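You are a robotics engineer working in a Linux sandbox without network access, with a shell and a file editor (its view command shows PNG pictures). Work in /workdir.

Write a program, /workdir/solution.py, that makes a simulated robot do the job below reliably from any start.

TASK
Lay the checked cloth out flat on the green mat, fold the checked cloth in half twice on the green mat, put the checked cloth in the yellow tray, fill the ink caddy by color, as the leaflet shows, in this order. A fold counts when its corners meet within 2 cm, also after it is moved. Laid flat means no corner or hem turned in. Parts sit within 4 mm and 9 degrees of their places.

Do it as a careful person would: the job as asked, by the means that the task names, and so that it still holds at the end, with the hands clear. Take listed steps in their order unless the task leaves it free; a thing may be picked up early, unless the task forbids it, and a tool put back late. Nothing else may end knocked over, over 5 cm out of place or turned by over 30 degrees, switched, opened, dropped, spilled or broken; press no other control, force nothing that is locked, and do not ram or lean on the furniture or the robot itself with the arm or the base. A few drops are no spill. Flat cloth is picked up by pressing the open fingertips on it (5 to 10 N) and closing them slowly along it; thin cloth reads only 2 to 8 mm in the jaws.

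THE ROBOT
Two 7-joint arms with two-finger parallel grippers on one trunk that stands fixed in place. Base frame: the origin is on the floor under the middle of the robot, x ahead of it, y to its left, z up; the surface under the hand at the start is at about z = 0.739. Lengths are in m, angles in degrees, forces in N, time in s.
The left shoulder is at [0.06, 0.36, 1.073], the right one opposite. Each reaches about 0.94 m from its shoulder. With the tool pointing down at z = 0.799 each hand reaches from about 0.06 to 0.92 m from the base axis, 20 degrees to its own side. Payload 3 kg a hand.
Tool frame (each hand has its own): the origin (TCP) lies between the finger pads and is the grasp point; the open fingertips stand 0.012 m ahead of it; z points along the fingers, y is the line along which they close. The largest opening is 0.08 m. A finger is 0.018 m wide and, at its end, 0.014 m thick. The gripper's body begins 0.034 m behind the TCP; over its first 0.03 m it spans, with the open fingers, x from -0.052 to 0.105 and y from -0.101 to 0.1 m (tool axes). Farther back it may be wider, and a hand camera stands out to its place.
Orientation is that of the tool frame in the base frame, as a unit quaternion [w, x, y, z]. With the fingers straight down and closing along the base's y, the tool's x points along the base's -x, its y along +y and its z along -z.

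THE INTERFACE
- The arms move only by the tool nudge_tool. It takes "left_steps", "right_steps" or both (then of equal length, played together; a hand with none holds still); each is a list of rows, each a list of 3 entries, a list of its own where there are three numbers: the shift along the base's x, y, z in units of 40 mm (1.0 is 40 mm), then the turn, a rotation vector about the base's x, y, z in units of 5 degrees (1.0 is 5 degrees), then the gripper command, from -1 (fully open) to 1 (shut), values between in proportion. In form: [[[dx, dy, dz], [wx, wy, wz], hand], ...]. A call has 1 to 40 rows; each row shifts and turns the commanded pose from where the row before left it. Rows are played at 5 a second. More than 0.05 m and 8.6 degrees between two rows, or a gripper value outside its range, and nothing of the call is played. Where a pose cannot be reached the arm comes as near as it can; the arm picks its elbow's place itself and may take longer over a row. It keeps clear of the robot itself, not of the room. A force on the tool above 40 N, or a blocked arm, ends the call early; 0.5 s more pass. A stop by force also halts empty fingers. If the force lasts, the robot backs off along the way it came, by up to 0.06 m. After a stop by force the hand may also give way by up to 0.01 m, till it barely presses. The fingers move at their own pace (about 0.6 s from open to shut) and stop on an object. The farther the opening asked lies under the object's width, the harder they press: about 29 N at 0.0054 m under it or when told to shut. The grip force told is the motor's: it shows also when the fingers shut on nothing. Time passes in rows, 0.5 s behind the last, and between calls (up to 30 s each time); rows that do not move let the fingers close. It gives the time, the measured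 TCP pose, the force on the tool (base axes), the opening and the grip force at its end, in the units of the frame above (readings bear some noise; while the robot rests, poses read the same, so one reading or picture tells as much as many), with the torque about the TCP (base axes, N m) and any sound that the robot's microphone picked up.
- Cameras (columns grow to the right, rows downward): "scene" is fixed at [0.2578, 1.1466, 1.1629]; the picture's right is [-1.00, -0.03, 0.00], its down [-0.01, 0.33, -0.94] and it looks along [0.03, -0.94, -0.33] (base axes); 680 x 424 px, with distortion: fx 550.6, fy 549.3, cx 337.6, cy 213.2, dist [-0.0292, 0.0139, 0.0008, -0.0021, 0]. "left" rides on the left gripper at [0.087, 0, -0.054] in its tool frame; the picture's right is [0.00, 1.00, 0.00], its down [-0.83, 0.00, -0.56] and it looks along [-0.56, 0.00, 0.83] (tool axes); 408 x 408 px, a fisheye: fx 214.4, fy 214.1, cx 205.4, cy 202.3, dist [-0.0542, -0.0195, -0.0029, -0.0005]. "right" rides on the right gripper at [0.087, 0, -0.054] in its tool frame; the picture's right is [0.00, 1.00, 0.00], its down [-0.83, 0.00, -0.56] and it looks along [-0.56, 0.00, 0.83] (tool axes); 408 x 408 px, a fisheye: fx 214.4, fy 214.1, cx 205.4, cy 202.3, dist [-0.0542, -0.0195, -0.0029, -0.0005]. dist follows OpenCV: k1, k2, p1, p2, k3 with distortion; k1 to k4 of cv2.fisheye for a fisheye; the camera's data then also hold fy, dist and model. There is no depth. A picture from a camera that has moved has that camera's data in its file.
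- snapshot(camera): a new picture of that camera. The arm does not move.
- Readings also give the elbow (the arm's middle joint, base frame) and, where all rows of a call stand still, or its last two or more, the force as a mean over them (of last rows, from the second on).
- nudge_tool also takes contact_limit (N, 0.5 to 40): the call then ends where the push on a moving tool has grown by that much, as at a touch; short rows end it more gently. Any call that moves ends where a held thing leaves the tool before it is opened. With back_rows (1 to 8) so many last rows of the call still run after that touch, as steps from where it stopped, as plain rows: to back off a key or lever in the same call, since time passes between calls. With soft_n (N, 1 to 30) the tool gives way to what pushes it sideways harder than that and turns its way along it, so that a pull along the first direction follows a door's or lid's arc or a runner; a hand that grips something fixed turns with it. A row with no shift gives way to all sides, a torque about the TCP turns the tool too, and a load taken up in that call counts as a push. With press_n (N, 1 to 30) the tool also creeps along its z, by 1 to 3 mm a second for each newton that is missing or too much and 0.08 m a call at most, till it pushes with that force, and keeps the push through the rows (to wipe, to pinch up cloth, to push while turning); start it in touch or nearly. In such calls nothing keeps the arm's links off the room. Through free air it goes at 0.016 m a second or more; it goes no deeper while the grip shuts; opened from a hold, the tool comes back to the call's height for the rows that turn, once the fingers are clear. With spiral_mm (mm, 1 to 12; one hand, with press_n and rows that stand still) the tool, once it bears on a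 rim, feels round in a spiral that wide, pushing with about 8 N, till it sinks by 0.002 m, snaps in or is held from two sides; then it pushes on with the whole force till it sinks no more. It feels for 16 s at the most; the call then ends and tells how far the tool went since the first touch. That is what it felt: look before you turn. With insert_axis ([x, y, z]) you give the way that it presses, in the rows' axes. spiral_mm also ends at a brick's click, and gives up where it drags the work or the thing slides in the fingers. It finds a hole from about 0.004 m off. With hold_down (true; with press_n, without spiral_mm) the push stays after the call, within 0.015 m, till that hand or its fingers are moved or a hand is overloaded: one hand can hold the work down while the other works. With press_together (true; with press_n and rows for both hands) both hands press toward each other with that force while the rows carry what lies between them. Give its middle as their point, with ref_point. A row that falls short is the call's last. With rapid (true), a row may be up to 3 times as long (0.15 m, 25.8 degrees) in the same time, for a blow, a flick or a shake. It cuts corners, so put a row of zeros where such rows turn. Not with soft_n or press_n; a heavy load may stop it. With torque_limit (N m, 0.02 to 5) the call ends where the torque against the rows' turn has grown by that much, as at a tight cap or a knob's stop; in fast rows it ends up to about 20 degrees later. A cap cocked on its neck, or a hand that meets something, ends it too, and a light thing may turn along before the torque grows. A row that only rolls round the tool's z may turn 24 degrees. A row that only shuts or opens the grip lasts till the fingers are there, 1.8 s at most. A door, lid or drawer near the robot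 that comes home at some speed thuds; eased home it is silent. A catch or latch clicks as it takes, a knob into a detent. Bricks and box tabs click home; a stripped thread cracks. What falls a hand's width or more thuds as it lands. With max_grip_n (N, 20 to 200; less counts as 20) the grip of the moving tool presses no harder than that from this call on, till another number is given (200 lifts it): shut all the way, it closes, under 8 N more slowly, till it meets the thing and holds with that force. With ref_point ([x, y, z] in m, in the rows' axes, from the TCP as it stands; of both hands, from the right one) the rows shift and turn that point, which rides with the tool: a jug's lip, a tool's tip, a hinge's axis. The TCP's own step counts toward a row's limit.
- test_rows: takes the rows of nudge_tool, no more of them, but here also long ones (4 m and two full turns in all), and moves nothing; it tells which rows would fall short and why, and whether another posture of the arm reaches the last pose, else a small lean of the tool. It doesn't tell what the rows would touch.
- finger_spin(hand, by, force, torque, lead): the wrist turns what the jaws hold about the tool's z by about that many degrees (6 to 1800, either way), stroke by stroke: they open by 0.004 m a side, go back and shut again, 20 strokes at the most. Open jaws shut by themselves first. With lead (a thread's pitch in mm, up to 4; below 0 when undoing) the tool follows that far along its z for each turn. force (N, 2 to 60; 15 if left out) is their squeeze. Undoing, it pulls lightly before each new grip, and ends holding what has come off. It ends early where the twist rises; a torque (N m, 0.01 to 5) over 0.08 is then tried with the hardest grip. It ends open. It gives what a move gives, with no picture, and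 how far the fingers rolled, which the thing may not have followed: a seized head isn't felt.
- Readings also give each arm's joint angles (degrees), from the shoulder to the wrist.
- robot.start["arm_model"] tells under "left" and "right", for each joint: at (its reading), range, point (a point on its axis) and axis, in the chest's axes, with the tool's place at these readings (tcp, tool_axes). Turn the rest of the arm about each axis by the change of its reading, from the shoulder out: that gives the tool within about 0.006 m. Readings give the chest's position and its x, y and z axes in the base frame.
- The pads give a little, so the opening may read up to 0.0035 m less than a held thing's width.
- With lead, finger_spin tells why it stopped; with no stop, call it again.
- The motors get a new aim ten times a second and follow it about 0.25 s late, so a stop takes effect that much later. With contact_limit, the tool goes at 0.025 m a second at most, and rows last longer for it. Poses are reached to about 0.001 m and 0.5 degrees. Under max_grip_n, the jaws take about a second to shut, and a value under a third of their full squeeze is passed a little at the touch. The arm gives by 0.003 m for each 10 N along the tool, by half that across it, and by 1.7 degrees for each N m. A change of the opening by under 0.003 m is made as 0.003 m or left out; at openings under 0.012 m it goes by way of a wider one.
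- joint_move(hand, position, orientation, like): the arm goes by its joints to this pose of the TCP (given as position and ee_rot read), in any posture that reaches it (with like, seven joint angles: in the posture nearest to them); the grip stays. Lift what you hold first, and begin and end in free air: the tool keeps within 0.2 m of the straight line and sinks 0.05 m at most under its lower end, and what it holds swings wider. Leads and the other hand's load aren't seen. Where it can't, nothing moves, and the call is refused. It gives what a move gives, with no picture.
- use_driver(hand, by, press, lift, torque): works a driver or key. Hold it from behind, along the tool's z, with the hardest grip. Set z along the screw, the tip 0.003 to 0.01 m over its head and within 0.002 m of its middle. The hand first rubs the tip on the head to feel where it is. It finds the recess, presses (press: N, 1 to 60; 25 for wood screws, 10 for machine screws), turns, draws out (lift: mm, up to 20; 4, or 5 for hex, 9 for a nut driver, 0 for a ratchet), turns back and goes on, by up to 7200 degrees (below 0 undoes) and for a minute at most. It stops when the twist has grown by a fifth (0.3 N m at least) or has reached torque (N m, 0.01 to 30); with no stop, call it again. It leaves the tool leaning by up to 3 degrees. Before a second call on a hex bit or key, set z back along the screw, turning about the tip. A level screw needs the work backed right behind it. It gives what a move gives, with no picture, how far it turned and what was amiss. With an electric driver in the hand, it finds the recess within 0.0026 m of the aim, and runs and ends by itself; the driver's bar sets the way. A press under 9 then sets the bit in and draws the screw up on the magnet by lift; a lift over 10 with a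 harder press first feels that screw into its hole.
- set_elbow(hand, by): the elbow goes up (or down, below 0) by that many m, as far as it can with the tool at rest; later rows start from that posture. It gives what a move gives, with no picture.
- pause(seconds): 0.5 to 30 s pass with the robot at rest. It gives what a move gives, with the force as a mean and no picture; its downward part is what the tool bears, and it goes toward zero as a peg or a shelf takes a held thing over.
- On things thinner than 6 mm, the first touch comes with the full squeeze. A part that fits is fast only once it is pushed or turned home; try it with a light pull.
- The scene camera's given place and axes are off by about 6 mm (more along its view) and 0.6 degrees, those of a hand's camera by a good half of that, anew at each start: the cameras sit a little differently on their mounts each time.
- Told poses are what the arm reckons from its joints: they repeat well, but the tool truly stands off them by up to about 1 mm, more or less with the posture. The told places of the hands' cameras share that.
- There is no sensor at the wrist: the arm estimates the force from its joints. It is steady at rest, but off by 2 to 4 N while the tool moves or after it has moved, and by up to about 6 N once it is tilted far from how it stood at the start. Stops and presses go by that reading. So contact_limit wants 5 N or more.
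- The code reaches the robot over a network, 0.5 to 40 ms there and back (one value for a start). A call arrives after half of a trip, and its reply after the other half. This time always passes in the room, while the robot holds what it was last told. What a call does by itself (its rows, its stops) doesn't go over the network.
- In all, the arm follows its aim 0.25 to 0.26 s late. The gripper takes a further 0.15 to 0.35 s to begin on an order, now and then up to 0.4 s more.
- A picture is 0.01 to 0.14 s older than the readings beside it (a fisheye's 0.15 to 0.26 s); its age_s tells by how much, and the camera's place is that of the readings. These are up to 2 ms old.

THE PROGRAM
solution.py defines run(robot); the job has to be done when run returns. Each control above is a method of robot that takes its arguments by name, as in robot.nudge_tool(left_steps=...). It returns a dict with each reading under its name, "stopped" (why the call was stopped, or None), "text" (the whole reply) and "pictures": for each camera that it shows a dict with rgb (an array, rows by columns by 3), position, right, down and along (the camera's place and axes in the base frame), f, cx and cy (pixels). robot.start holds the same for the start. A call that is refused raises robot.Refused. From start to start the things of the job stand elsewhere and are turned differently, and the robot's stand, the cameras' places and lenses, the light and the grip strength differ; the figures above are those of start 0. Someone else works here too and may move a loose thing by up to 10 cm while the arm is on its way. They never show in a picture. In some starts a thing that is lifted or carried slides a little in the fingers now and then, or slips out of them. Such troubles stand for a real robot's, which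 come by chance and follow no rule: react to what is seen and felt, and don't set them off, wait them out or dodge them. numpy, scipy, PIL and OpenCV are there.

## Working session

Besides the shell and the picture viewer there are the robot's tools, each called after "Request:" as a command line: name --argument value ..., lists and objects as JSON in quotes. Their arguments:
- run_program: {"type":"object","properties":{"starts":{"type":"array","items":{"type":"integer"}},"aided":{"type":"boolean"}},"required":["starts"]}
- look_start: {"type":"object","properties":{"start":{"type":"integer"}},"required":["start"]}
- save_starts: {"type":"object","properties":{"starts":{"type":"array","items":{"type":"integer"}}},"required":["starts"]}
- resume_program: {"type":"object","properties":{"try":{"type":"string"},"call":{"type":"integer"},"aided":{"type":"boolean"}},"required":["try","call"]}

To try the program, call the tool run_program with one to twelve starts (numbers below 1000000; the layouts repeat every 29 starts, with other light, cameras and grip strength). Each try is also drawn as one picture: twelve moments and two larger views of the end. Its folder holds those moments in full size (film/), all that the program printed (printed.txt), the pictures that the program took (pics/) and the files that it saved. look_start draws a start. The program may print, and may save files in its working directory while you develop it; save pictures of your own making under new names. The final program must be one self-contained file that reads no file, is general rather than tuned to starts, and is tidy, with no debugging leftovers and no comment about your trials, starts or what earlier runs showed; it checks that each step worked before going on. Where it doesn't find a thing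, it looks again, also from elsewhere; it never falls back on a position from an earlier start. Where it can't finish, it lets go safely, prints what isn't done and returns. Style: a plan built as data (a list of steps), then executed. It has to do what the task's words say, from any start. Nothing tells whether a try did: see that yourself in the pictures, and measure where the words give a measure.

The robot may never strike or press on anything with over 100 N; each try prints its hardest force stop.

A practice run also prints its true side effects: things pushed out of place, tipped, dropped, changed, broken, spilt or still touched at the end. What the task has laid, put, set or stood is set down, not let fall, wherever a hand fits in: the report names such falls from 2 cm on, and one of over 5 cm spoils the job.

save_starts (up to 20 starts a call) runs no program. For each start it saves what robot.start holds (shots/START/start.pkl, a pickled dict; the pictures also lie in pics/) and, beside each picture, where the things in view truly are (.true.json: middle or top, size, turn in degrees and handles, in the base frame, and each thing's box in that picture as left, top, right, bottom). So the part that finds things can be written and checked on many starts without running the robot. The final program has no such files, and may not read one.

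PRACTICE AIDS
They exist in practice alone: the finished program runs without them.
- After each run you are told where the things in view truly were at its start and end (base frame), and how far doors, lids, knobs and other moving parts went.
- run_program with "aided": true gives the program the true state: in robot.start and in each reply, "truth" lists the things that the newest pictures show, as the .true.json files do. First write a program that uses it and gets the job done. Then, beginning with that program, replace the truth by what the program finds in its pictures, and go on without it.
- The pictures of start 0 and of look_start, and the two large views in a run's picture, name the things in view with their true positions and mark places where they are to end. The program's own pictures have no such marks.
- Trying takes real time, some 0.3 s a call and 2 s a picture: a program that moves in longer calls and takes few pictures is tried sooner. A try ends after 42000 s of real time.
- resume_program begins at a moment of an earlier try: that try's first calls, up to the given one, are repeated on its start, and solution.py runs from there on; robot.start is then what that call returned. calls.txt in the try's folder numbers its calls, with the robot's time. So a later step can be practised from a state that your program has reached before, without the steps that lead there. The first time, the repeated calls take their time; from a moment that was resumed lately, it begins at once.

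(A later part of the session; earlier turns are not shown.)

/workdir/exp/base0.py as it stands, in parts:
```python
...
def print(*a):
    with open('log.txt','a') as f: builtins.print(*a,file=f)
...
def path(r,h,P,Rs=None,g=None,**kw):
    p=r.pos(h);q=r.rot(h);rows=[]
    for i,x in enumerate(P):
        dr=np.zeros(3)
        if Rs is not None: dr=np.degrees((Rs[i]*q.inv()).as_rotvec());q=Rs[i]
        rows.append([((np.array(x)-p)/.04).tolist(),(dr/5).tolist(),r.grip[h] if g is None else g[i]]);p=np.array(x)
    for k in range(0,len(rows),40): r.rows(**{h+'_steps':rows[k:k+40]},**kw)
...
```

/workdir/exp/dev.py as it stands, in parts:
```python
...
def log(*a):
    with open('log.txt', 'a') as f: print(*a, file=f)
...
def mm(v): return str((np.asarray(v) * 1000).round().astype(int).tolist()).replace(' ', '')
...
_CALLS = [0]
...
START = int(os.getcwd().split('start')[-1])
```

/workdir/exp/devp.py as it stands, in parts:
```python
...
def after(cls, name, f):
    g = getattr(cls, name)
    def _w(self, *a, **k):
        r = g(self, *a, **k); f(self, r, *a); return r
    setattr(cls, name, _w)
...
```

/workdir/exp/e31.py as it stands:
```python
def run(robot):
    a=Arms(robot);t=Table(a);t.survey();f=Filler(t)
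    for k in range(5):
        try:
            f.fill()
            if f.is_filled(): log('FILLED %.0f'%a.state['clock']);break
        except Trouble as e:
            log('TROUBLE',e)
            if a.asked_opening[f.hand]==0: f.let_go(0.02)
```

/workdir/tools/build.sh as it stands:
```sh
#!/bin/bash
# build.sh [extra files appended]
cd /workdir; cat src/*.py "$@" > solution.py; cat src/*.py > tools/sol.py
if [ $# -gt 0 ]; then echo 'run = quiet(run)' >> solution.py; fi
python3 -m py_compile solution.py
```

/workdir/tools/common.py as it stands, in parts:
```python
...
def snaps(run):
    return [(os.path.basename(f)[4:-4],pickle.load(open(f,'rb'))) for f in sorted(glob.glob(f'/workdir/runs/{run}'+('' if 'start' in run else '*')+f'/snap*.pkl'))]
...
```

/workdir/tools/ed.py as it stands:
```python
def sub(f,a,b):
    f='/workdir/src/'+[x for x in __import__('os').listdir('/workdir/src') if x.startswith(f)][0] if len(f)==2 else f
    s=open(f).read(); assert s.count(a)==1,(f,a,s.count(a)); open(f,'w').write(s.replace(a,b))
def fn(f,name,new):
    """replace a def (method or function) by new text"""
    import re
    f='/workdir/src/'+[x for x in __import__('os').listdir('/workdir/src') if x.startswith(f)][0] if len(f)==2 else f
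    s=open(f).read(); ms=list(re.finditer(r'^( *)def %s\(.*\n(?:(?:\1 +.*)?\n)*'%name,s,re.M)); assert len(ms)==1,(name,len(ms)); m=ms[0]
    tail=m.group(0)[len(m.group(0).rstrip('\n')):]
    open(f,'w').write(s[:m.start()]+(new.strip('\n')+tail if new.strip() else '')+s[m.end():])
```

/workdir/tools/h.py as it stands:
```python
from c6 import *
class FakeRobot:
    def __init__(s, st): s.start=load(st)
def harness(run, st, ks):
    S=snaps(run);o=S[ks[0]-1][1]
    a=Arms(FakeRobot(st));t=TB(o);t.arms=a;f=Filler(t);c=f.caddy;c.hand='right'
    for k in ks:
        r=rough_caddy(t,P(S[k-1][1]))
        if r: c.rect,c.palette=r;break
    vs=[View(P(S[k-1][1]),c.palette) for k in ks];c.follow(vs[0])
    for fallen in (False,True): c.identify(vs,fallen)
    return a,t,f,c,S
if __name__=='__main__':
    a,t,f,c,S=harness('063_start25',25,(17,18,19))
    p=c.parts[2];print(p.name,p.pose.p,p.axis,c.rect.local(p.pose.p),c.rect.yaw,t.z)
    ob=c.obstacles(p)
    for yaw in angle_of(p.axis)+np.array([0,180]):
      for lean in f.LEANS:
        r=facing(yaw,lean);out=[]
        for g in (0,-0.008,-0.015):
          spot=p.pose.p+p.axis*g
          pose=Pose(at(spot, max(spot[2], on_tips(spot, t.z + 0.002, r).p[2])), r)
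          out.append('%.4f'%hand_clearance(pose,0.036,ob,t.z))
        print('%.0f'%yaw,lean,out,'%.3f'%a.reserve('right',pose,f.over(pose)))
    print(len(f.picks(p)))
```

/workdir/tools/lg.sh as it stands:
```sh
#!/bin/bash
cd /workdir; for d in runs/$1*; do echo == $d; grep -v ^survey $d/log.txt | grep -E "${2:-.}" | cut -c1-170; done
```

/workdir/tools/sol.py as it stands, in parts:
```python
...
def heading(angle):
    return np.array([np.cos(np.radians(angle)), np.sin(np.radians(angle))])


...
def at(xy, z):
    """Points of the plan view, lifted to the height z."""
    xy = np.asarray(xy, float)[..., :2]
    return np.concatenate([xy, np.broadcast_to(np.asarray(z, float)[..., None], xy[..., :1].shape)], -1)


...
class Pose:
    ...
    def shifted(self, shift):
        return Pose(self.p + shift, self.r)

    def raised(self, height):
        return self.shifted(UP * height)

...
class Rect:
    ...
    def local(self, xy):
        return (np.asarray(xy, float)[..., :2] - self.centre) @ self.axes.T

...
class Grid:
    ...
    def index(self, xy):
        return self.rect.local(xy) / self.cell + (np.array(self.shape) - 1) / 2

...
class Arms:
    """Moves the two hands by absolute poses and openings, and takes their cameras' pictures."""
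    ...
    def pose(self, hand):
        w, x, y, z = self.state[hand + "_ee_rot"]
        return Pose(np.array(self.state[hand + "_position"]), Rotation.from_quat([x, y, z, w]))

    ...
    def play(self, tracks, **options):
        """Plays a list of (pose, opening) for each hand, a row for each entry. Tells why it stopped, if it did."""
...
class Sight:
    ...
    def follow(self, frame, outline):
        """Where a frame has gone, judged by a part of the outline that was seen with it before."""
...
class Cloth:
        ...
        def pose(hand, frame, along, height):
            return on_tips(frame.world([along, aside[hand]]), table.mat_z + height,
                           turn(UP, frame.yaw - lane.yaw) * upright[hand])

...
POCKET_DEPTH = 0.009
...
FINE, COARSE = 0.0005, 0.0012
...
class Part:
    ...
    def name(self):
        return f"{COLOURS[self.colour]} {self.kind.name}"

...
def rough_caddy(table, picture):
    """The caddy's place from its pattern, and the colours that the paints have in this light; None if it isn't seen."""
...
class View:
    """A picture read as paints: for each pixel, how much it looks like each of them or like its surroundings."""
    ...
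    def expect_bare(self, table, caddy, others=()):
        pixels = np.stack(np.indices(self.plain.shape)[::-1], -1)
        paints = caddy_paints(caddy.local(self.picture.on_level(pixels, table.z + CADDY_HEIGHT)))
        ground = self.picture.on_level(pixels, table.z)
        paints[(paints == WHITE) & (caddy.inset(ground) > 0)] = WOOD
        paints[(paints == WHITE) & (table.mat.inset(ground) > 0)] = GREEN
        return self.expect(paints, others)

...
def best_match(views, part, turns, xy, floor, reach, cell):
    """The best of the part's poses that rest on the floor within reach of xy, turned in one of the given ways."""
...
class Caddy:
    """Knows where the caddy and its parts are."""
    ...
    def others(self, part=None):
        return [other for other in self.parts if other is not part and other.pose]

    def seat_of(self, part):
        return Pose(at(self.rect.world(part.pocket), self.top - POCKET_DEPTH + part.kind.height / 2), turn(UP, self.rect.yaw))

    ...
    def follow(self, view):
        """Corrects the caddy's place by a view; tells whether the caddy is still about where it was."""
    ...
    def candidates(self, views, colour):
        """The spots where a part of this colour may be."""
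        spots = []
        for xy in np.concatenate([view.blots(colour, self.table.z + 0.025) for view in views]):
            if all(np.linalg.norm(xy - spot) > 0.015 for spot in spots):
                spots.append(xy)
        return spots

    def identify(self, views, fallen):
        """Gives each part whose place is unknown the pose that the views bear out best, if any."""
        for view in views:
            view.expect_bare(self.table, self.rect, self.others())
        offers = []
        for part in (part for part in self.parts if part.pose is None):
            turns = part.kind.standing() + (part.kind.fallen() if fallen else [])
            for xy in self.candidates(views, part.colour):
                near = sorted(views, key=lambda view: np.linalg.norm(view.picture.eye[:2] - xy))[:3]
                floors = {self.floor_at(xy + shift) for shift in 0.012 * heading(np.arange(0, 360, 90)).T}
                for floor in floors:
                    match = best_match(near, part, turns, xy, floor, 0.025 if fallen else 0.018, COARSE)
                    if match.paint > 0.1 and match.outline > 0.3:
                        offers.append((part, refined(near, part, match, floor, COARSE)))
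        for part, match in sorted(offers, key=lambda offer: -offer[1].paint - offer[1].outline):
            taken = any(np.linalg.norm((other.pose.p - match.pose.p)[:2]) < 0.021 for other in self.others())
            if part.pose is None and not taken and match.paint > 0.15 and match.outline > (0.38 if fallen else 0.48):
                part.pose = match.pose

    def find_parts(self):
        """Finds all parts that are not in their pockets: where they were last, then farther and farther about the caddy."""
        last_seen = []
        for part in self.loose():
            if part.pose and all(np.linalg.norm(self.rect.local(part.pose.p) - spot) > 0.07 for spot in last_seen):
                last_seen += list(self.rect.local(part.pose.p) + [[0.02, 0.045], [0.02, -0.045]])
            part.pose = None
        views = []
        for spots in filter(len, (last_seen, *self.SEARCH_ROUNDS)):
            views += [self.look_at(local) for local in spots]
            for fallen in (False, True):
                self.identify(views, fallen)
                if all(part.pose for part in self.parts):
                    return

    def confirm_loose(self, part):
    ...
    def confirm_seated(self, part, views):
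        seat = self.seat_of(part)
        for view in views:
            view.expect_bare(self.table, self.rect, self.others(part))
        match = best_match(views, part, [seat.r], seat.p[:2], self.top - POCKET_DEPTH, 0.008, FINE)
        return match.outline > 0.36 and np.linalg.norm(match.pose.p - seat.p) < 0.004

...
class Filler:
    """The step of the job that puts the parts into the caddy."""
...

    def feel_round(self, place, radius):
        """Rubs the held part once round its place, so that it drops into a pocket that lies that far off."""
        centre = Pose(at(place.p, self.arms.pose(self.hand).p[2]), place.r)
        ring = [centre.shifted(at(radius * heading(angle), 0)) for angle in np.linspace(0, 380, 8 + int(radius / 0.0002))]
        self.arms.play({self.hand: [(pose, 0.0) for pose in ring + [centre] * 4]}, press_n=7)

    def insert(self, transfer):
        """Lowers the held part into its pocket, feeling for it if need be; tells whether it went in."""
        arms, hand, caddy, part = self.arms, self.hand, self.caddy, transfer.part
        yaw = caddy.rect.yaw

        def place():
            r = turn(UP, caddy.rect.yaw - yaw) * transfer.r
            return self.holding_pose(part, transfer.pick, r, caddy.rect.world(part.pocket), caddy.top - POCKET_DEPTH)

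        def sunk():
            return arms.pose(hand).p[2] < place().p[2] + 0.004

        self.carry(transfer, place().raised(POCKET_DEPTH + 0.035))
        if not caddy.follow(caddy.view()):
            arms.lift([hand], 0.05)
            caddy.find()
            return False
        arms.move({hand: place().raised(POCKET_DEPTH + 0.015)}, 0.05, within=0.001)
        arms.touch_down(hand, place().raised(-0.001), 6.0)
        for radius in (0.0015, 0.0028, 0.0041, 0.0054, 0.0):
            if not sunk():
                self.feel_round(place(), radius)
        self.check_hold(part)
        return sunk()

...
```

Request:
run_program --starts '[5,0,11]' --aided true

```text
start 5: the program ran to its end; ended at 465 s after 317 calls; force stops 1, the hardest at 40 N; side effects: none; picture: runs/066_start5/film.png
truly, at the start (base frame, m): checked cloth middle [0.365, 0.325, 0.732], its own corners [[0.281, 0.491, 0.668], [0.256, 0.192, 0.665], [0.488, 0.16, 0.743], [0.519, 0.461, 0.741]], 83% lying open; green mat top [0.449, -0.013, 0.742], turned -96.0 degrees; yellow tray top [0.659, 0.288, 0.744], turned -105.0 degrees; pink ink cube middle [0.335, -0.282, 0.75], turned 35.0 degrees; pink dauber middle [0.379, -0.371, 0.766], turned 0.0 degrees; pink ink refill middle [0.405, -0.255, 0.77], turned 51.0 degrees; yellow ink cube middle [0.23, -0.397, 0.75], turned 109.0 degrees; yellow dauber middle [0.276, -0.313, 0.766], turned -92.0 degrees; yellow ink refill middle [0.304, -0.402, 0.77], turned 77.0 degrees; blue ink cube middle [0.276, -0.242, 0.75], turned -88.0 degrees; blue dauber middle [0.33, -0.348, 0.766], turned 88.0 degrees; blue ink refill middle [0.223, -0.264, 0.77], turned -114.0 degrees; ink caddy leaflet middle [0.771,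 -0.235, 0.873], turned -90.0 degrees; oak ink caddy middle [0.512, -0.346, 0.751], turned -96.0 degrees; yellow tray middle [0.659, 0.288, 0.754], turned -105.0 degrees
truly, at the end (base frame, m): checked cloth middle [0.365, 0.325, 0.732], its own corners [[0.281, 0.491, 0.668], [0.256, 0.192, 0.665], [0.488, 0.16, 0.743], [0.519, 0.461, 0.741]], 83% lying open; green mat top [0.449, -0.013, 0.742], turned -96.0 degrees; yellow tray top [0.659, 0.288, 0.744], turned -105.0 degrees; pink ink cube middle [0.465, -0.287, 0.763], turned 175.0 degrees; pink dauber middle [0.519, -0.292, 0.779], turned -121.0 degrees; pink ink refill middle [0.569, -0.298, 0.783], turned 53.0 degrees; yellow ink cube middle [0.459, -0.34, 0.763], turned 175.0 degrees; yellow dauber middle [0.514, -0.345, 0.779], turned -158.0 degrees; yellow ink refill middle [0.563, -0.351, 0.783], turned -109.0 degrees; blue ink cube middle [0.455, -0.393, 0.763], turned 174.0 degrees; blue dauber middle [0.508, -0.4, 0.779], turned -63.0 degrees; blue ink refill middle [0.559, -0.404, 0.783], turned -105.0 degrees; oak ink caddy middle [0.511, -0.346, 0.751], turned -96.0 degrees; folded blue baby t-shirt middle [0.505, 0.579, 0.769]; ink caddy leaflet middle [0.771, -0.235, 0.873], turned -90.0 degrees; folded blue baby t-shirt middle [0.499, 0.573, 0.749]

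start 0: the program ran to its end; ended at 527 s after 342 calls; force stops 0; side effects: none; picture: runs/066_start0/film.png
truly, at the start (base frame, m): checked cloth middle [0.328, 0.424, 0.734], its own corners [[0.221, 0.569, 0.667], [0.217, 0.268, 0.691], [0.48, 0.283, 0.742], [0.459, 0.585, 0.74]], 89% lying open; green mat top [0.433, 0.11, 0.741], turned -91.0 degrees; yellow tray top [0.581, 0.479, 0.743], turned -79.0 degrees; pink ink cube middle [0.265, -0.217, 0.75], turned -97.0 degrees; pink dauber middle [0.362, -0.264, 0.765], turned -29.0 degrees; pink ink refill middle [0.402, -0.15, 0.769], turned -87.0 degrees; yellow ink cube middle [0.3, -0.275, 0.75], turned 171.0 degrees; yellow dauber middle [0.316, -0.115, 0.765], turned -15.0 degrees; yellow ink refill middle [0.414, -0.245, 0.769], turned -78.0 degrees; blue ink cube middle [0.259, -0.155, 0.75], turned 32.0 degrees; blue dauber middle [0.318, -0.182, 0.765], turned -92.0 degrees; blue ink refill middle [0.356, -0.317, 0.769], turned -41.0 degrees; ink caddy leaflet middle [0.772, -0.036, 0.872], turned -104.0 degrees; oak ink caddy middle [0.526, -0.216, 0.75], turned -91.0 degrees; yellow tray middle [0.581, 0.479, 0.753], turned -79.0 degrees
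truly, at the end (base frame, m): checked cloth middle [0.328, 0.424, 0.734], its own corners [[0.221, 0.569, 0.667], [0.217, 0.268, 0.691], [0.48, 0.283, 0.742], [0.459, 0.585, 0.74]], 89% lying open; green mat top [0.433, 0.11, 0.741], turned -91.0 degrees; yellow tray top [0.581, 0.479, 0.743], turned -79.0 degrees; pink ink cube middle [0.265, -0.217, 0.75], turned -97.0 degrees; pink dauber middle [0.362, -0.264, 0.765], turned -29.0 degrees; pink ink refill middle [0.575, -0.159, 0.782], turned -42.0 degrees; yellow ink cube middle [0.3, -0.275, 0.75], turned 171.0 degrees; yellow dauber middle [0.398, 0.041, 0.767], turned 73.0 degrees; yellow ink refill middle [0.575, -0.213, 0.782], turned -92.0 degrees; blue ink cube middle [0.259, -0.155, 0.75], turned 32.0 degrees; blue dauber middle [0.318, -0.182, 0.765], turned -92.0 degrees; blue ink refill middle [0.576, -0.268, 0.782], turned -153.0 degrees; oak ink caddy middle [0.521, -0.214, 0.75], turned -89.0 degrees; folded blue baby t-shirt middle [0.438, 0.704, 0.768]; folded blue baby t-shirt middle [0.432, 0.698, 0.749]; yellow tray middle [0.581, 0.479, 0.753], turned -79.0 degrees

start 11: the program ran to its end; ended at 1600 s after 1173 calls; force stops 0; side effects: none; picture: runs/066_start11/film.png
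truly, at the start (base frame, m): checked cloth middle [0.451, 0.392, 0.727], its own corners [[0.341, 0.535, 0.66], [0.342, 0.234, 0.686], [0.607, 0.255, 0.735], [0.579, 0.556, 0.733]], 90% lying open; green mat top [0.561, 0.062, 0.734], turned -90.0 degrees; yellow tray top [0.708, 0.434, 0.736], turned -95.0 degrees; pink ink cube middle [0.409, -0.253, 0.742], turned -110.0 degrees; pink dauber middle [0.539, -0.321, 0.758], turned -89.0 degrees; pink ink refill middle [0.546, -0.223, 0.762], turned -165.0 degrees; yellow ink cube middle [0.428, -0.386, 0.742], turned -45.0 degrees; yellow dauber middle [0.524, -0.156, 0.759], turned 158.0 degrees; yellow ink refill middle [0.519, -0.278, 0.762], turned -167.0 degrees; blue ink cube middle [0.468, -0.154, 0.744], turned -49.0 degrees; blue dauber middle [0.49, -0.22, 0.758], turned -7.0 degrees; blue ink refill middle [0.426, -0.324, 0.762], turned 34.0 degrees; oak ink caddy middle [0.658, -0.263, 0.743], turned -90.0 degrees; yellow tray middle [0.708, 0.434, 0.746], turned -95.0 degrees; ink caddy leaflet middle [0.903, 0.0, 0.865], turned -94.0 degrees
truly, at the end (base frame, m): checked cloth middle [0.451, 0.392, 0.727], its own corners [[0.341, 0.535, 0.66], [0.342, 0.234, 0.686], [0.607, 0.255, 0.735], [0.579, 0.556, 0.733]], 90% lying open; green mat top [0.561, 0.062, 0.734], turned -90.0 degrees; yellow tray top [0.708, 0.434, 0.736], turned -95.0 degrees; pink ink cube middle [0.605, -0.213, 0.755], turned -87.0 degrees; pink dauber middle [0.66, -0.211, 0.771], turned -87.0 degrees; pink ink refill middle [0.709, -0.207, 0.775], turned 167.0 degrees; yellow ink cube middle [0.493, -0.081, 0.744], turned -117.0 degrees; yellow dauber middle [0.663, -0.264, 0.771], turned -158.0 degrees; yellow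 ink refill middle [0.712, -0.263, 0.775], turned -135.0 degrees; blue ink cube middle [0.61, -0.321, 0.755], turned -86.0 degrees; blue dauber middle [0.665, -0.317, 0.771], turned -6.0 degrees; blue ink refill middle [0.716, -0.315, 0.775], turned -8.0 degrees; oak ink caddy middle [0.658, -0.265, 0.743], turned -87.0 degrees; ink caddy leaflet middle [0.903, 0.0, 0.865], turned -94.0 degrees; folded blue baby t-shirt middle [0.557, 0.657, 0.761]; folded blue baby t-shirt middle [0.551, 0.65, 0.741]
```

```bash
cd /workdir && tools/lg.sh 066 'TROUBLE|!!|False|FILLED|tilt|feel|seated' | sed 's/  */ /g' | awk '/feel/{printf "%s ",$3; next}{print}' | cut -c1-120 | head -50
```

```text
== runs/066_start0
-0.1  seated pink refill True [2,-1] 0.56 cad 0.63
8.5 -0.4  seated yellow refill True [2,0] 0.59 cad 0.61
-0.0  seated blue refill True [2,-1] 0.63 cad 0.55
9.1 8.6 8.0 7.6 7.6  seated pink refill True [1,1] 0.39 cad 0.51
 seated yellow refill True [1,1] 0.49 cad 0.51
 seated blue refill True [2,-1] 0.64 cad 0.51
8.8 8.7 8.8 8.4 8.4  seated pink refill True [3,1] 0.39 cad 0.49
 seated yellow refill True [1,0] 0.52 cad 0.49
 seated blue refill True [1,-1] 0.65 cad 0.49
323 c191 #55 parts [0,0,0] [0,0,0] tilt 96/95 [2,1,0] [1,0,-1] [1,-1,-1] [0,-1,-1]
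332 c193 #56 yellow dauber True [2,1,-1] tilt 93/95 0.78 0.73 yaw 18 lean 21
 seated pink refill False [4,0] 0.39 cad 0.49
 seated yellow refill True [3,-1] 0.51 cad 0.49
 seated blue refill True [2,-2] 0.64 cad 0.49
376 c229 #69 parts [98,48,-15] tilt 47/0 [0,0,0] [1,1,0] [1,0,0] [1,0,-1] [1,-1,-1] [0,0,-1]
TROUBLE the fingers find no way to the pink refill
 seated yellow refill True [2,0] 0.52 cad 0.48
 seated blue refill True [2,-2] 0.65 cad 0.48
413 c258 #82 parts [99,48,-15] tilt 50/0 [1,0,0] [1,0,0] [2,1,0] [0,0,-1] [1,0,-1] [0,0,-1]
TROUBLE the fingers find no way to the pink refill
 seated yellow refill True [2,-1] 0.51 cad 0.47
 seated blue refill True [2,-2] 0.65 cad 0.47
451 c286 #95 parts [99,48,-15] tilt 50/0 [1,0,0] [1,2,0] [1,0,0] [0,1,-1] [1,-1,-1] [0,0,-1]
TROUBLE the fingers find no way to the pink refill
 seated yellow refill True [2,-1] 0.53 cad 0.48
 seated blue refill True [2,-2] 0.62 cad 0.48
489 c314 #108 parts [98,48,-15] tilt 47/0 [1,0,0] [2,1,0] [1,0,0] [1,-1,-1] [1,-1,-1] [0,0,-1]
TROUBLE the fingers find no way to the pink refill
 seated yellow refill True [2,0] 0.46 cad 0.48
 seated blue refill True [2,-1] 0.65 cad 0.48
527 c342 #121 parts [98,48,-15] tilt 47/0 [1,1,0] [1,0,0] [1,0,0] [0,0,-1] [1,-1,-1] [0,0,-1]
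TROUBLE the fingers find no way to the pink refill
== runs/066_start11
80 c51 #20 parts [1,-1,0] [1,-1,0] [1,-1,0] [1,-1,0] [0,0,-1] tilt 0/5 [0,-1,0] [1,-1,0] [0,-2,0] [0,0,-2]
8.9 -0.2  seated blue refill True [2,0] 0.58 cad 0.54
 seated pink refill True [1,1] 0.43 cad 0.59
-0.1  seated yellow refill True [1,-1] 0.51 cad 0.60
8.5 0.0  seated pink dauber True [2,-1] 0.57 cad 0.54
8.9 9.1 0.2  seated blue dauber True [3,1] 0.61 cad 0.50
226 c136 #36 yellow dauber True [2,0,-1] tilt 0/5 0.81 0.54 yaw 2 lean 0
7.9 7.9 -1.3  seated yellow dauber True [2,2] 0.58 cad 0.48
-0.0  seated pink cube True [0,1] 0.56 cad 0.53
7.1 7.1 7.0 7.1 7.1  seated blue refill True [1,-1] 0.63 cad 0.46
 seated pink refill True [2,1] 0.47 cad 0.46
 seated yellow refill True [-1,-2] 0.54 cad 0.46
 seated pink dauber True [1,0] 0.51 cad 0.46
 seated blue dauber True [0,-1] 0.59 cad 0.46
 seated yellow dauber True [2,-1] 0.64 cad 0.46
 seated pink cube True [0,0] 0.71 cad 0.46
```

```bash
cd /workdir && for r in 065_start19:348.8 065_start25:246.2; do grep -B2 "^${r#*:}" runs/${r%:*}/moves.txt | sed 's/array//g' | cut -c1-200; done; grep -B1 -i "force on the tool was\|above 40\|overload" runs/066_start5/moves.txt | sed 's/array//g' | cut -c1-420; tools/lg.sh 066_start5 'TROUBLE|!!|False|FILLED|tilt|feel' | head -12 | cut -c1-130
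```

```text
329.5 283 move.insert.touch_down.glide {'contact_limit': 6.0} ('right', 9, ([ 0.5144, -0.2686,  0.785 ]), ([ 0.5144, -0.2691,  0.7951]), '0.4', 0.032, 43.6, [0.1, 1.0, 1.3], [-27.8, 25.5, 28.9, 138.9,
332.1 286 run.fill.move.insert {'press_n': 9} ('right', 10, ([ 0.5144, -0.2691,  0.7951]), ([ 0.5153, -0.2691,  0.7947]), '0.4', 0.032, 43.7, [-1.2, -0.1, 7.3], [-27.7, 25.6, 29.0, 138.8, -111.0, 12.1
348.8 310 run.fill.move.insert {'press_n': 9, 'spiral_mm': 6} ('right', 10, ([ 0.5153, -0.2691,  0.7947]), ([ 0.5258, -0.2712,  0.7948]), '0.6', 0.032, 43.9, [-3.8, 1.0, 9.7], [-26.2, 26.2, 27.1, 137.
227.1 203 move.insert.touch_down.glide {'contact_limit': 6.0} ('right', 9, ([ 0.6209, -0.2689,  0.793 ]), ([ 0.6208, -0.2687,  0.8029]), '0.4', 0.0215, 26.8, [-0.5, -0.8, -0.1], [7.9, 29.2, 1.3, 122.4
229.6 206 run.fill.move.insert {'press_n': 9} ('right', 10, ([ 0.6208, -0.2687,  0.8029]), ([ 0.6214, -0.2688,  0.8028]), '0.0', 0.0215, 26.7, [-2.6, -1.5, 8.6], [7.8, 29.3, 1.4, 122.1, -1.2, 29.0, 13
246.2 229 run.fill.move.insert {'press_n': 9, 'spiral_mm': 6} ('right', 10, ([ 0.6214, -0.2688,  0.8028]), ([ 0.6208, -0.2628,  0.8002]), '2.1', 0.0211, 26.9, [-4.6, -5.1, 8.0], [7.9, 29.7, 1.8, 121.9
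== runs/066_start5
   !! 36.0 feel_mat.touch_down.glide stopped in row 9 (right hand): the force on the tool passed its limit at 40 N (the readings a
FILLED 465
```

```bash
cd /workdir && grep -A1 -B1 "feel_mat.touch_down" runs/066_start5/moves.txt runs/065_start5/moves.txt | sed 's/array//g' | cut -c26-620; grep ^survey runs/06[56]_start5/log.txt | cut -c1-150
```

```text
-33.8 23 feel_mat.travel.move.glide {} ('right', 5, ([ 0.447 , -0.0321,  0.7752]), ([ 0.4469, -0.0322,  0.7744]), '0.3', 0.0202, 0.1, [1.9, 0.7, 0.6], [12.4, 30.0, 23.7, 132.7, -30.9, 22.5, -80.5]) []
:36.0 24 survey.feel_mat.touch_down.glide {'contact_limit': 5.0} ('right', 13, ([ 0.447 , -0.0321,  0.7372]), ([ 0.4477, -0.0324,  0.7547]), '0.3', 0.0202, 0.2, [1.6, 0.1, 0.8], [15.0, 32.8, 20.6, 131.5, -33.7, 20.4, -78.1]) ['stopped in row 9 (right hand): the force on the tool passed its limit at 40 N (the readings are from after the stop); the commanded pose is now the measured one']
-37.8 25 feel_mat.lift.move.glide {} ('right', 6, ([ 0.4477, -0.0324,  0.8547]), ([ 0.4472, -0.0324,  0.8545]), '0.0', 0.0202, 0.2, [1.6, 1.1, -2.0], [5.0, 18.1, 33.5, 135.6, -20.1, 30.5, -88.0]) []

-33.5 23 feel_mat.travel.move.glide {} ('right', 5, ([ 0.4438, -0.0343,  0.7754]), ([ 0.4436, -0.0338,  0.7752]), '0.2', 0.0202, 0.1, [2.3, 2.0, 0.8], [13.0, 29.4, 23.2, 133.3, -31.3, 22.4, -79.1]) []
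:35.9 25 survey.feel_mat.touch_down.glide {'contact_limit': 5.0} ('right', 13, ([ 0.4438, -0.0343,  0.7374]), ([ 0.4435, -0.0344,  0.7548]), '0.2', 0.0198, 0.0, [1.4, 2.2, 0.3], [15.0, 32.4, 20.6, 132.2, -33.8, 20.3, -77.2]) ["stopped in row 9 (right hand): the force on the tool changed by as much as was asked; the commanded pose now lies on the row's line, as far along as the tool got"]
-37.6 26 feel_mat.lift.move.glide {} ('right', 6, ([ 0.4435, -0.0344,  0.8548]), ([ 0.4433, -0.0348,  0.8543]), '0.2', 0.0202, 0.0, [0.5, 1.8, -1.1], [4.9, 17.5, 33.6, 136.4, -19.7, 30.4, -87.5]) []
runs/065_start5/log.txt:survey Rect(centre=array([ 0.4484, -0.0121]), size=array([0.3701, 0.4101]), yaw=np.float64(-5.5162651128649625)) 0.7418 {'left
runs/066_start5/log.txt:survey Rect(centre=array([ 0.4489, -0.0122]), size=array([0.3685, 0.4085]), yaw=np.float64(-5.6331399159936)) 0.7417 {'left': 
```

```bash
cd /workdir && python3 - <<'EOF'
import sys; sys.path.insert(0,'tools')
from ed import *
sub('80','''            if all(np.linalg.norm(xy - spot) > 0.015 for spot in spots):''','''            if self.table.mat.local(xy)[0] < 0.22 and all(np.linalg.norm(xy - spot) > 0.015 for spot in spots):''')
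sub('80','def identify(self, views, fallen):','def identify(self, views, fallen, least_outline):')
sub('80','(0.38 if fallen else 0.48)','least_outline')
sub('80','''            for fallen in (False, True):
                self.identify(views, fallen)
                if all(part.pose for part in self.parts):
                    return
''','''            for fallen, least_outline in ((False, 0.48), (True, 0.55)):
                self.identify(views, fallen, least_outline)
                if all(part.pose for part in self.parts):
                    return
        self.identify(views, fallen=True, least_outline=0.38)
''')
EOF
tools/build.sh; cd tools; sed -i 's/c.identify(vs,fallen)/c.identify(vs,fallen,0.48)/' h.py; cat > h2.py <<'EOF'
from h import *
R={}
for run,st in (('066_start0',0),('066_start5',5),('065_start19',19),('066_start11',11)):
    S=snaps(run);a=Arms(FakeRobot(st));t=TB(S[12][1]);t.arms=a;c=Caddy(t);n=0
    for k,(nm,o) in enumerate(S):
        if nm.endswith('.find'):
            r=rough_caddy(t,P(o))
            if r: c.rect=r[0];c.palette=r[1] if c.palette is None else c.palette;c.follow(View(P(o),c.palette))
        if nm.endswith('inspect') and S[k-1][0].endswith('.find') and n<4:
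            n+=1;vs=[View(P(S[j][1]),c.palette) for j in (k,k+1)];T={**TR(o),**TR(S[k+1][1])}
            for p in c.parts:
                tt=T.get(p.name.replace('refill','ink refill').replace('cube','ink cube'));p.pose=c.seat_of(p) if tt and np.linalg.norm(tt['centre']-c.seat_of(p).p)<0.008 else None
            for p in c.parts:
                for v in vs: v.expect_bare(t,c.rect,c.others(p))
                s=c.seat_of(p);m=best_match(vs,p,[s.r],s.p[:2],c.top-POCKET_DEPTH,0.005,FINE)
                R.setdefault((p.name,bool(p.pose)),[]).append((m.paint,m.outline))
for k in sorted(R): v=np.array(R[k]);print(k,len(v),v.min(0),v.max(0))
EOF
python3 h2.py
```

```text
('blue cube', False) 9 [-0.19  0.45] [-0.15  0.48]
('blue cube', True) 6 [0.03 0.78] [0.1  0.81]
('blue dauber', False) 7 [-0.66  0.27] [-0.56  0.35]
('blue dauber', True) 8 [0.22 0.55] [0.29 0.64]
('blue refill', False) 3 [-0.75  0.2 ] [-0.66  0.21]
('blue refill', True) 12 [-0.07  0.58] [0.28 0.67]
('pink cube', False) 8 [-0.14  0.36] [-0.08  0.44]
('pink cube', True) 7 [0.09 0.7 ] [0.17 0.77]
('pink dauber', False) 7 [-0.64  0.16] [-0.61  0.2 ]
('pink dauber', True) 8 [0.42 0.48] [0.56 0.55]
('pink refill', True) 15 [0.22 0.37] [0.57 0.51]
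('yellow cube', False) 14 [-0.1   0.38] [-0.08  0.47]
('yellow cube', True) 1 [0.07 0.81] [0.07 0.81]
('yellow dauber', False) 8 [-0.5   0.18] [-0.46  0.25]
('yellow dauber', True) 7 [-0.06  0.55] [0.35 0.64]
('yellow refill', False) 1 [-0.66  0.17] [-0.66  0.17]
('yellow refill', True) 14 [-0.65  0.42] [0.29 0.58]
```

```bash
cd /workdir && python3 - <<'EOF'
import sys; sys.path.insert(0,'tools')
from ed import *
sub('80','''self.top - POCKET_DEPTH, 0.008, FINE)
        return match.outline > 0.36 and np.linalg.norm(match.pose.p - seat.p) < 0.004''','''self.top - POCKET_DEPTH, 0.0045, FINE)
        return match.outline + 0.15 * match.paint > (0.55 if part.kind.square else 0.3)''')
sub('80','''        for radius in (0.0015, 0.0028, 0.0041, 0.0054, 0.0):
            if not sunk():
                self.feel_round(place(), radius)
''','''        if not sunk():
            self.feel_for_pocket(place())
''')
fn('80','feel_round','''
    def feel_for_pocket(self, place):
        """Taps the held part down on spots farther and farther about its place, until it sinks."""
        arms, hand = self.arms, self.hand
        for k in range(1, 40):
            spot = place.shifted(at(0.0008 * np.sqrt(k + 1) * heading(137.5 * k), 0))
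            track = [(spot.raised(height), 0.0) for height in (POCKET_DEPTH + 0.003, POCKET_DEPTH + 0.002, -0.001)]
            arms.play({hand: [(arms.pose(hand).raised(0.003), 0.0)] + track}, contact_limit=6)
            if arms.pose(hand).p[2] < place.p[2] + 0.004:
                return
''')
EOF
cat > exp/e33.py <<'EOF'
_hp=Filler.holding_pose
def hp(self,part,pick,r,xy,floor):
    k=self.caddy.parts.index(part)
    return _hp(self,part,pick,r,xy+heading(137*k+START%29*40)*(0.002+0.001*(k%3))*(k not in TRIED),floor)
Filler.holding_pose=hp;TRIED=set()
after(Filler,'insert',lambda s,r,t: TRIED.add(s.caddy.parts.index(t.part)))
if START>28: Filler.feel_for_pocket=lambda s,p: s.arms.play({s.hand:[(s.arms.pose(s.hand),0.0)]*3},press_n=8,spiral_mm=6,insert_axis=[0,0,-1])
after(Filler,'feel_for_pocket',lambda s,r,p: log('    feel',_CALLS[0],mm(s.arms.pose(s.hand).p-p.p)))
EOF
sed -i 's/range(5)/range(2)/' exp/e31.py; tools/build.sh exp/dev.py exp/devp.py exp/e33.py exp/e31.py
```

```text
(no output)
```

Request:
run_program --starts '[0,29,2,31]'

```text
start 0: the program ran to its end; ended at 550 s after 344 calls; force stops 0; side effects: none; picture: runs/067_start0/film.png
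truly, at the start (base frame, m): checked cloth middle [0.328, 0.424, 0.734], its own corners [[0.221, 0.569, 0.667], [0.217, 0.268, 0.691], [0.48, 0.283, 0.742], [0.459, 0.585, 0.74]], 89% lying open; green mat top [0.433, 0.11, 0.741], turned -91.0 degrees; yellow tray top [0.581, 0.479, 0.743], turned -79.0 degrees; pink ink cube middle [0.265, -0.217, 0.75], turned -97.0 degrees; pink dauber middle [0.362, -0.264, 0.765], turned -29.0 degrees; pink ink refill middle [0.402, -0.15, 0.769], turned -87.0 degrees; yellow ink cube middle [0.3, -0.275, 0.75], turned 171.0 degrees; yellow dauber middle [0.316, -0.115, 0.765], turned -15.0 degrees; yellow ink refill middle [0.414, -0.245, 0.769], turned -78.0 degrees; blue ink cube middle [0.259, -0.155, 0.75], turned 32.0 degrees; blue dauber middle [0.318, -0.182, 0.765], turned -92.0 degrees; blue ink refill middle [0.356, -0.317, 0.769], turned -41.0 degrees; ink caddy leaflet middle [0.772, -0.036, 0.872], turned -104.0 degrees; oak ink caddy middle [0.526, -0.216, 0.75], turned -91.0 degrees; yellow tray middle [0.581, 0.479, 0.753], turned -79.0 degrees
truly, at the end (base frame, m): checked cloth middle [0.328, 0.424, 0.734], its own corners [[0.221, 0.569, 0.667], [0.217, 0.268, 0.691], [0.48, 0.283, 0.742], [0.459, 0.585, 0.74]], 89% lying open; green mat top [0.433, 0.11, 0.741], turned -91.0 degrees; yellow tray top [0.581, 0.479, 0.743], turned -79.0 degrees; pink ink cube middle [0.265, -0.217, 0.75], turned -97.0 degrees; pink dauber middle [0.535, -0.144, 0.771], turned -19.0 degrees; pink ink refill middle [0.581, -0.163, 0.782], turned -43.0 degrees; yellow ink cube middle [0.3, -0.275, 0.75], turned 171.0 degrees; yellow dauber middle [0.546, -0.225, 0.771], turned 15.0 degrees; yellow ink refill middle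 [0.579, -0.217, 0.782], turned -90.0 degrees; blue ink cube middle [0.259, -0.155, 0.75], turned 32.0 degrees; blue dauber middle [0.528, -0.271, 0.778], turned -140.0 degrees; blue ink refill middle [0.578, -0.272, 0.782], turned -156.0 degrees; blue album page middle [0.563, -0.612, 0.744], turned -92.0 degrees; folded blue baby t-shirt middle [0.438, 0.704, 0.768]; folded blue baby t-shirt middle [0.432, 0.698, 0.749]; yellow album page middle [0.561, -0.777, 0.744], turned -94.0 degrees

start 29: the program ran to its end; ended at 1097 s after 804 calls; force stops 0; side effects: none; picture: runs/067_start29/film.png
truly, at the start (base frame, m): checked cloth middle [0.328, 0.424, 0.734], its own corners [[0.221, 0.569, 0.667], [0.217, 0.268, 0.691], [0.48, 0.283, 0.742], [0.459, 0.585, 0.74]], 89% lying open; green mat top [0.433, 0.11, 0.741], turned -91.0 degrees; yellow tray top [0.581, 0.479, 0.743], turned -79.0 degrees; pink ink cube middle [0.265, -0.217, 0.75], turned -97.0 degrees; pink dauber middle [0.362, -0.264, 0.765], turned -29.0 degrees; pink ink refill middle [0.402, -0.15, 0.769], turned -87.0 degrees; yellow ink cube middle [0.3, -0.275, 0.75], turned 171.0 degrees; yellow dauber middle [0.316, -0.115, 0.765], turned -15.0 degrees; yellow ink refill middle [0.414, -0.245, 0.769], turned -78.0 degrees; blue ink cube middle [0.259, -0.155, 0.75], turned 32.0 degrees; blue dauber middle [0.318, -0.182, 0.765], turned -92.0 degrees; blue ink refill middle [0.356, -0.317, 0.769], turned -41.0 degrees; ink caddy leaflet middle [0.772, -0.036, 0.872], turned -104.0 degrees; yellow tray middle [0.581, 0.479, 0.753], turned -79.0 degrees; oak ink caddy middle [0.526, -0.216, 0.75], turned -91.0 degrees; folded blue baby t-shirt middle [0.438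, 0.704, 0.768]
truly, at the end (base frame, m): checked cloth middle [0.328, 0.424, 0.734], its own corners [[0.221, 0.569, 0.667], [0.217, 0.268, 0.691], [0.48, 0.283, 0.742], [0.459, 0.585, 0.74]], 89% lying open; green mat top [0.433, 0.11, 0.741], turned -91.0 degrees; yellow tray top [0.581, 0.479, 0.743], turned -79.0 degrees; pink ink cube middle [0.477, -0.167, 0.763], turned -1.0 degrees; pink dauber middle [0.531, -0.167, 0.778], turned 17.0 degrees; pink ink refill middle [0.581, -0.167, 0.782], turned -45.0 degrees; yellow ink cube middle [0.379, 0.048, 0.752], turned 172.0 degrees; yellow dauber middle [0.529, -0.22, 0.778], turned -13.0 degrees; yellow ink refill middle [0.579, -0.221, 0.782], turned -94.0 degrees; blue ink cube middle [0.472, -0.274, 0.763], turned 179.0 degrees; blue dauber middle [0.528, -0.274, 0.778], turned -137.0 degrees; blue ink refill middle [0.578, -0.276, 0.782], turned -155.0 degrees; oak ink caddy middle [0.525, -0.221, 0.75], turned -91.0 degrees; folded blue baby t-shirt middle [0.438, 0.704, 0.768]; folded blue baby t-shirt middle [0.432, 0.698, 0.749]; ink caddy leaflet middle [0.772, -0.036, 0.872], turned -104.0 degrees

start 2: the program ran to its end; ended at 430 s after 293 calls; force stops 0; side effects: none; picture: runs/067_start2/film.png
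truly, at the start (base frame, m): checked cloth middle [0.51, 0.307, 0.736], its own corners [[0.386, 0.465, 0.695], [0.42, 0.168, 0.667], [0.654, 0.159, 0.744], [0.639, 0.458, 0.761]], 86% lying open; green mat top [0.653, 0.005, 0.743], turned -84.0 degrees; yellow tray top [0.749, 0.385, 0.745], turned -82.0 degrees; pink ink cube middle [0.603, -0.45, 0.751], turned 2.0 degrees; pink dauber middle [0.613, -0.398, 0.767], turned -86.0 degrees; pink ink refill middle [0.542, -0.25, 0.771], turned 33.0 degrees; yellow ink cube middle [0.528, -0.401, 0.751], turned -85.0 degrees; yellow dauber middle [0.556, -0.331, 0.767], turned 116.0 degrees; yellow ink refill middle [0.657, -0.344, 0.771], turned 4.0 degrees; blue ink cube middle [0.61, -0.257, 0.751], turned 98.0 degrees; blue dauber middle [0.659, -0.257, 0.767], turned -86.0 degrees; blue ink refill middle [0.683, -0.407, 0.771], turned -60.0 degrees; yellow tray middle [0.749, 0.385, 0.755], turned -82.0 degrees; oak ink caddy middle [0.786, -0.307, 0.752], turned -84.0 degrees
truly, at the end (base frame, m): checked cloth middle [0.51, 0.307, 0.736], its own corners [[0.386, 0.465, 0.695], [0.42, 0.168, 0.667], [0.654, 0.159, 0.744], [0.639, 0.458, 0.761]], 86% lying open; green mat top [0.653, 0.005, 0.743], turned -84.0 degrees; yellow tray top [0.749, 0.385, 0.745], turned -82.0 degrees; pink ink cube middle [0.728, -0.259, 0.764], turned 7.0 degrees; pink dauber middle [0.782, -0.253, 0.78], turned -86.0 degrees; pink ink refill middle [0.833, -0.246, 0.784], turned 93.0 degrees; yellow ink cube middle [0.735, -0.312, 0.764], turned -84.0 degrees; yellow dauber middle [0.789, -0.307, 0.78], turned 161.0 degrees; yellow ink refill middle [0.837, -0.301, 0.784], turned 65.0 degrees; blue ink cube middle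 [0.741, -0.365, 0.764], turned 6.0 degrees; blue dauber middle [0.795, -0.36, 0.78], turned -85.0 degrees; blue ink refill middle [0.844, -0.355, 0.784], turned -100.0 degrees; oak ink caddy middle [0.785, -0.307, 0.752], turned -84.0 degrees; folded blue baby t-shirt middle [0.584, 0.595, 0.769]; folded blue baby t-shirt middle [0.579, 0.588, 0.75]; blue album page middle [0.872, -0.695, 0.746], turned -85.0 degrees

start 31: the program ran to its end; ended at 322 s after 209 calls; force stops 0; side effects: none; picture: runs/067_start31/film.png
truly, at the start (base frame, m): checked cloth middle [0.51, 0.307, 0.736], its own corners [[0.386, 0.465, 0.695], [0.42, 0.168, 0.667], [0.654, 0.159, 0.744], [0.639, 0.458, 0.761]], 86% lying open; green mat top [0.653, 0.005, 0.743], turned -84.0 degrees; yellow tray top [0.749, 0.385, 0.745], turned -82.0 degrees; pink ink cube middle [0.603, -0.451, 0.751], turned 2.0 degrees; pink dauber middle [0.613, -0.398, 0.767], turned -86.0 degrees; pink ink refill middle [0.542, -0.25, 0.771], turned 33.0 degrees; yellow ink cube middle [0.527, -0.401, 0.751], turned -85.0 degrees; yellow dauber middle [0.556, -0.332, 0.767], turned 116.0 degrees; yellow ink refill middle [0.657, -0.344, 0.771], turned 4.0 degrees; blue ink cube middle [0.61, -0.257, 0.751], turned 98.0 degrees; blue dauber middle [0.659, -0.257, 0.767], turned -86.0 degrees; blue ink refill middle [0.683, -0.408, 0.771], turned -60.0 degrees; oak ink caddy middle [0.786, -0.307, 0.752], turned -84.0 degrees; yellow tray middle [0.749, 0.385, 0.755], turned -82.0 degrees
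truly, at the end (base frame, m): checked cloth middle [0.51, 0.307, 0.736], its own corners [[0.386, 0.465, 0.695], [0.42, 0.168, 0.667], [0.654, 0.159, 0.744], [0.639, 0.458, 0.761]], 86% lying open; green mat top [0.653, 0.005, 0.743], turned -84.0 degrees; yellow tray top [0.749, 0.385, 0.745], turned -82.0 degrees; pink ink cube middle [0.726, -0.261, 0.764], turned 6.0 degrees; pink ink refill middle [0.83, -0.247, 0.784], turned 92.0 degrees; yellow ink cube middle [0.6, -0.417, 0.751], turned -84.0 degrees; yellow dauber middle [0.787, -0.306, 0.78], turned 71.0 degrees; yellow ink refill middle [0.836, -0.301, 0.784], turned 65.0 degrees; blue ink cube middle [0.738, -0.367, 0.764], turned 97.0 degrees; blue dauber middle [0.792, -0.36, 0.78], turned -86.0 degrees; blue ink refill middle [0.844, -0.355, 0.784], turned -100.0 degrees; oak ink caddy middle [0.782, -0.307, 0.752], turned -83.0 degrees; folded blue baby t-shirt middle [0.584, 0.595, 0.769]; folded blue baby t-shirt middle [0.579, 0.588, 0.75]
```

```bash
cd /workdir && tools/lg.sh 067 'TROUBLE|False|FILLED|tilt|feel|caddy' | sed 's/  */ /g' | awk '/feel/{printf "%s ",$3; next}{print}' | cut -c1-160 | head -50
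```

```text
== runs/067_start0
44 c29 caddy [97,-327] 0.50
76 c46 caddy [97,-326] 0.52
[0,-1,0] [1,2,0] [4,2,4]  seated yellow dauber False [2,0] 0.29 cad 0.57
226 c141 caddy [96,-326] 0.49
 seated yellow dauber False [1,-1] 0.32 cad 0.49
[-4,0,-1] [-1,-4,4]  seated pink dauber False [1,1] 0.25 cad 0.59
398 c257 caddy [96,-326] 0.48
 seated pink dauber False [1,1] 0.27 cad 0.48
TROUBLE the fingers find no way to the yellow dauber
486 c302 caddy [96,-326] 0.48
TROUBLE the fingers find no way to the yellow dauber
== runs/067_start2
42 c28 caddy [96,-326] 0.48
72 c44 caddy [95,-325] 0.50
[1,2,0] [-3,1,-1] [2,-2,-1] 213 c138 #33 blue dauber False - -0.93 0.04 yaw 6 lean -0
TROUBLE the blue dauber is no longer where it was
215 c140 caddy [95,-326] 0.53
[-3,-2,-1] [1,2,-1] [-2,3,0] [2,1,0] [1,-3,-1] 425 c287 caddy [96,-324] 0.42
FILLED 430
== runs/067_start29
43 c29 caddy [97,-326] 0.50
74 c45 caddy [98,-324] 0.53
[0,1,0] [1,3,0] [1,1,0] [-5,1,0] [-2,-4,0] [-4,0,0] [1,-4,0] 303 c182 caddy [98,-330] 0.45
332 c205 caddy [98,-331] 0.45
359 c227 caddy [99,-330] 0.44
388 c250 caddy [98,-330] 0.47
416 c272 caddy [98,-330] 0.46
444 c295 caddy [98,-330] 0.45
472 c318 caddy [98,-330] 0.46
500 c340 caddy [98,-329] 0.44
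528 c362 caddy [98,-330] 0.45
TROUBLE the yellow cube is not in the fingers
551 c381 caddy [97,-330] 0.44
588 c406 caddy [98,-330] 0.46
617 c428 caddy [97,-329] 0.45
646 c450 caddy [98,-330] 0.48
675 c473 caddy [98,-330] 0.46
704 c496 caddy [98,-329] 0.45
732 c518 caddy [97,-330] 0.48
761 c540 caddy [99,-331] 0.47
789 c562 caddy [97,-329] 0.45
817 c584 caddy [97,-330] 0.46
846 c607 caddy [98,-330] 0.47
875 c630 caddy [99,-330] 0.47
904 c653 caddy [98,-330] 0.46
934 c676 caddy [98,-330] 0.47
962 c698 caddy [97,-329] 0.47
990 c720 caddy [98,-330] 0.48
1020 c742 caddy [98,-329] 0.46
```

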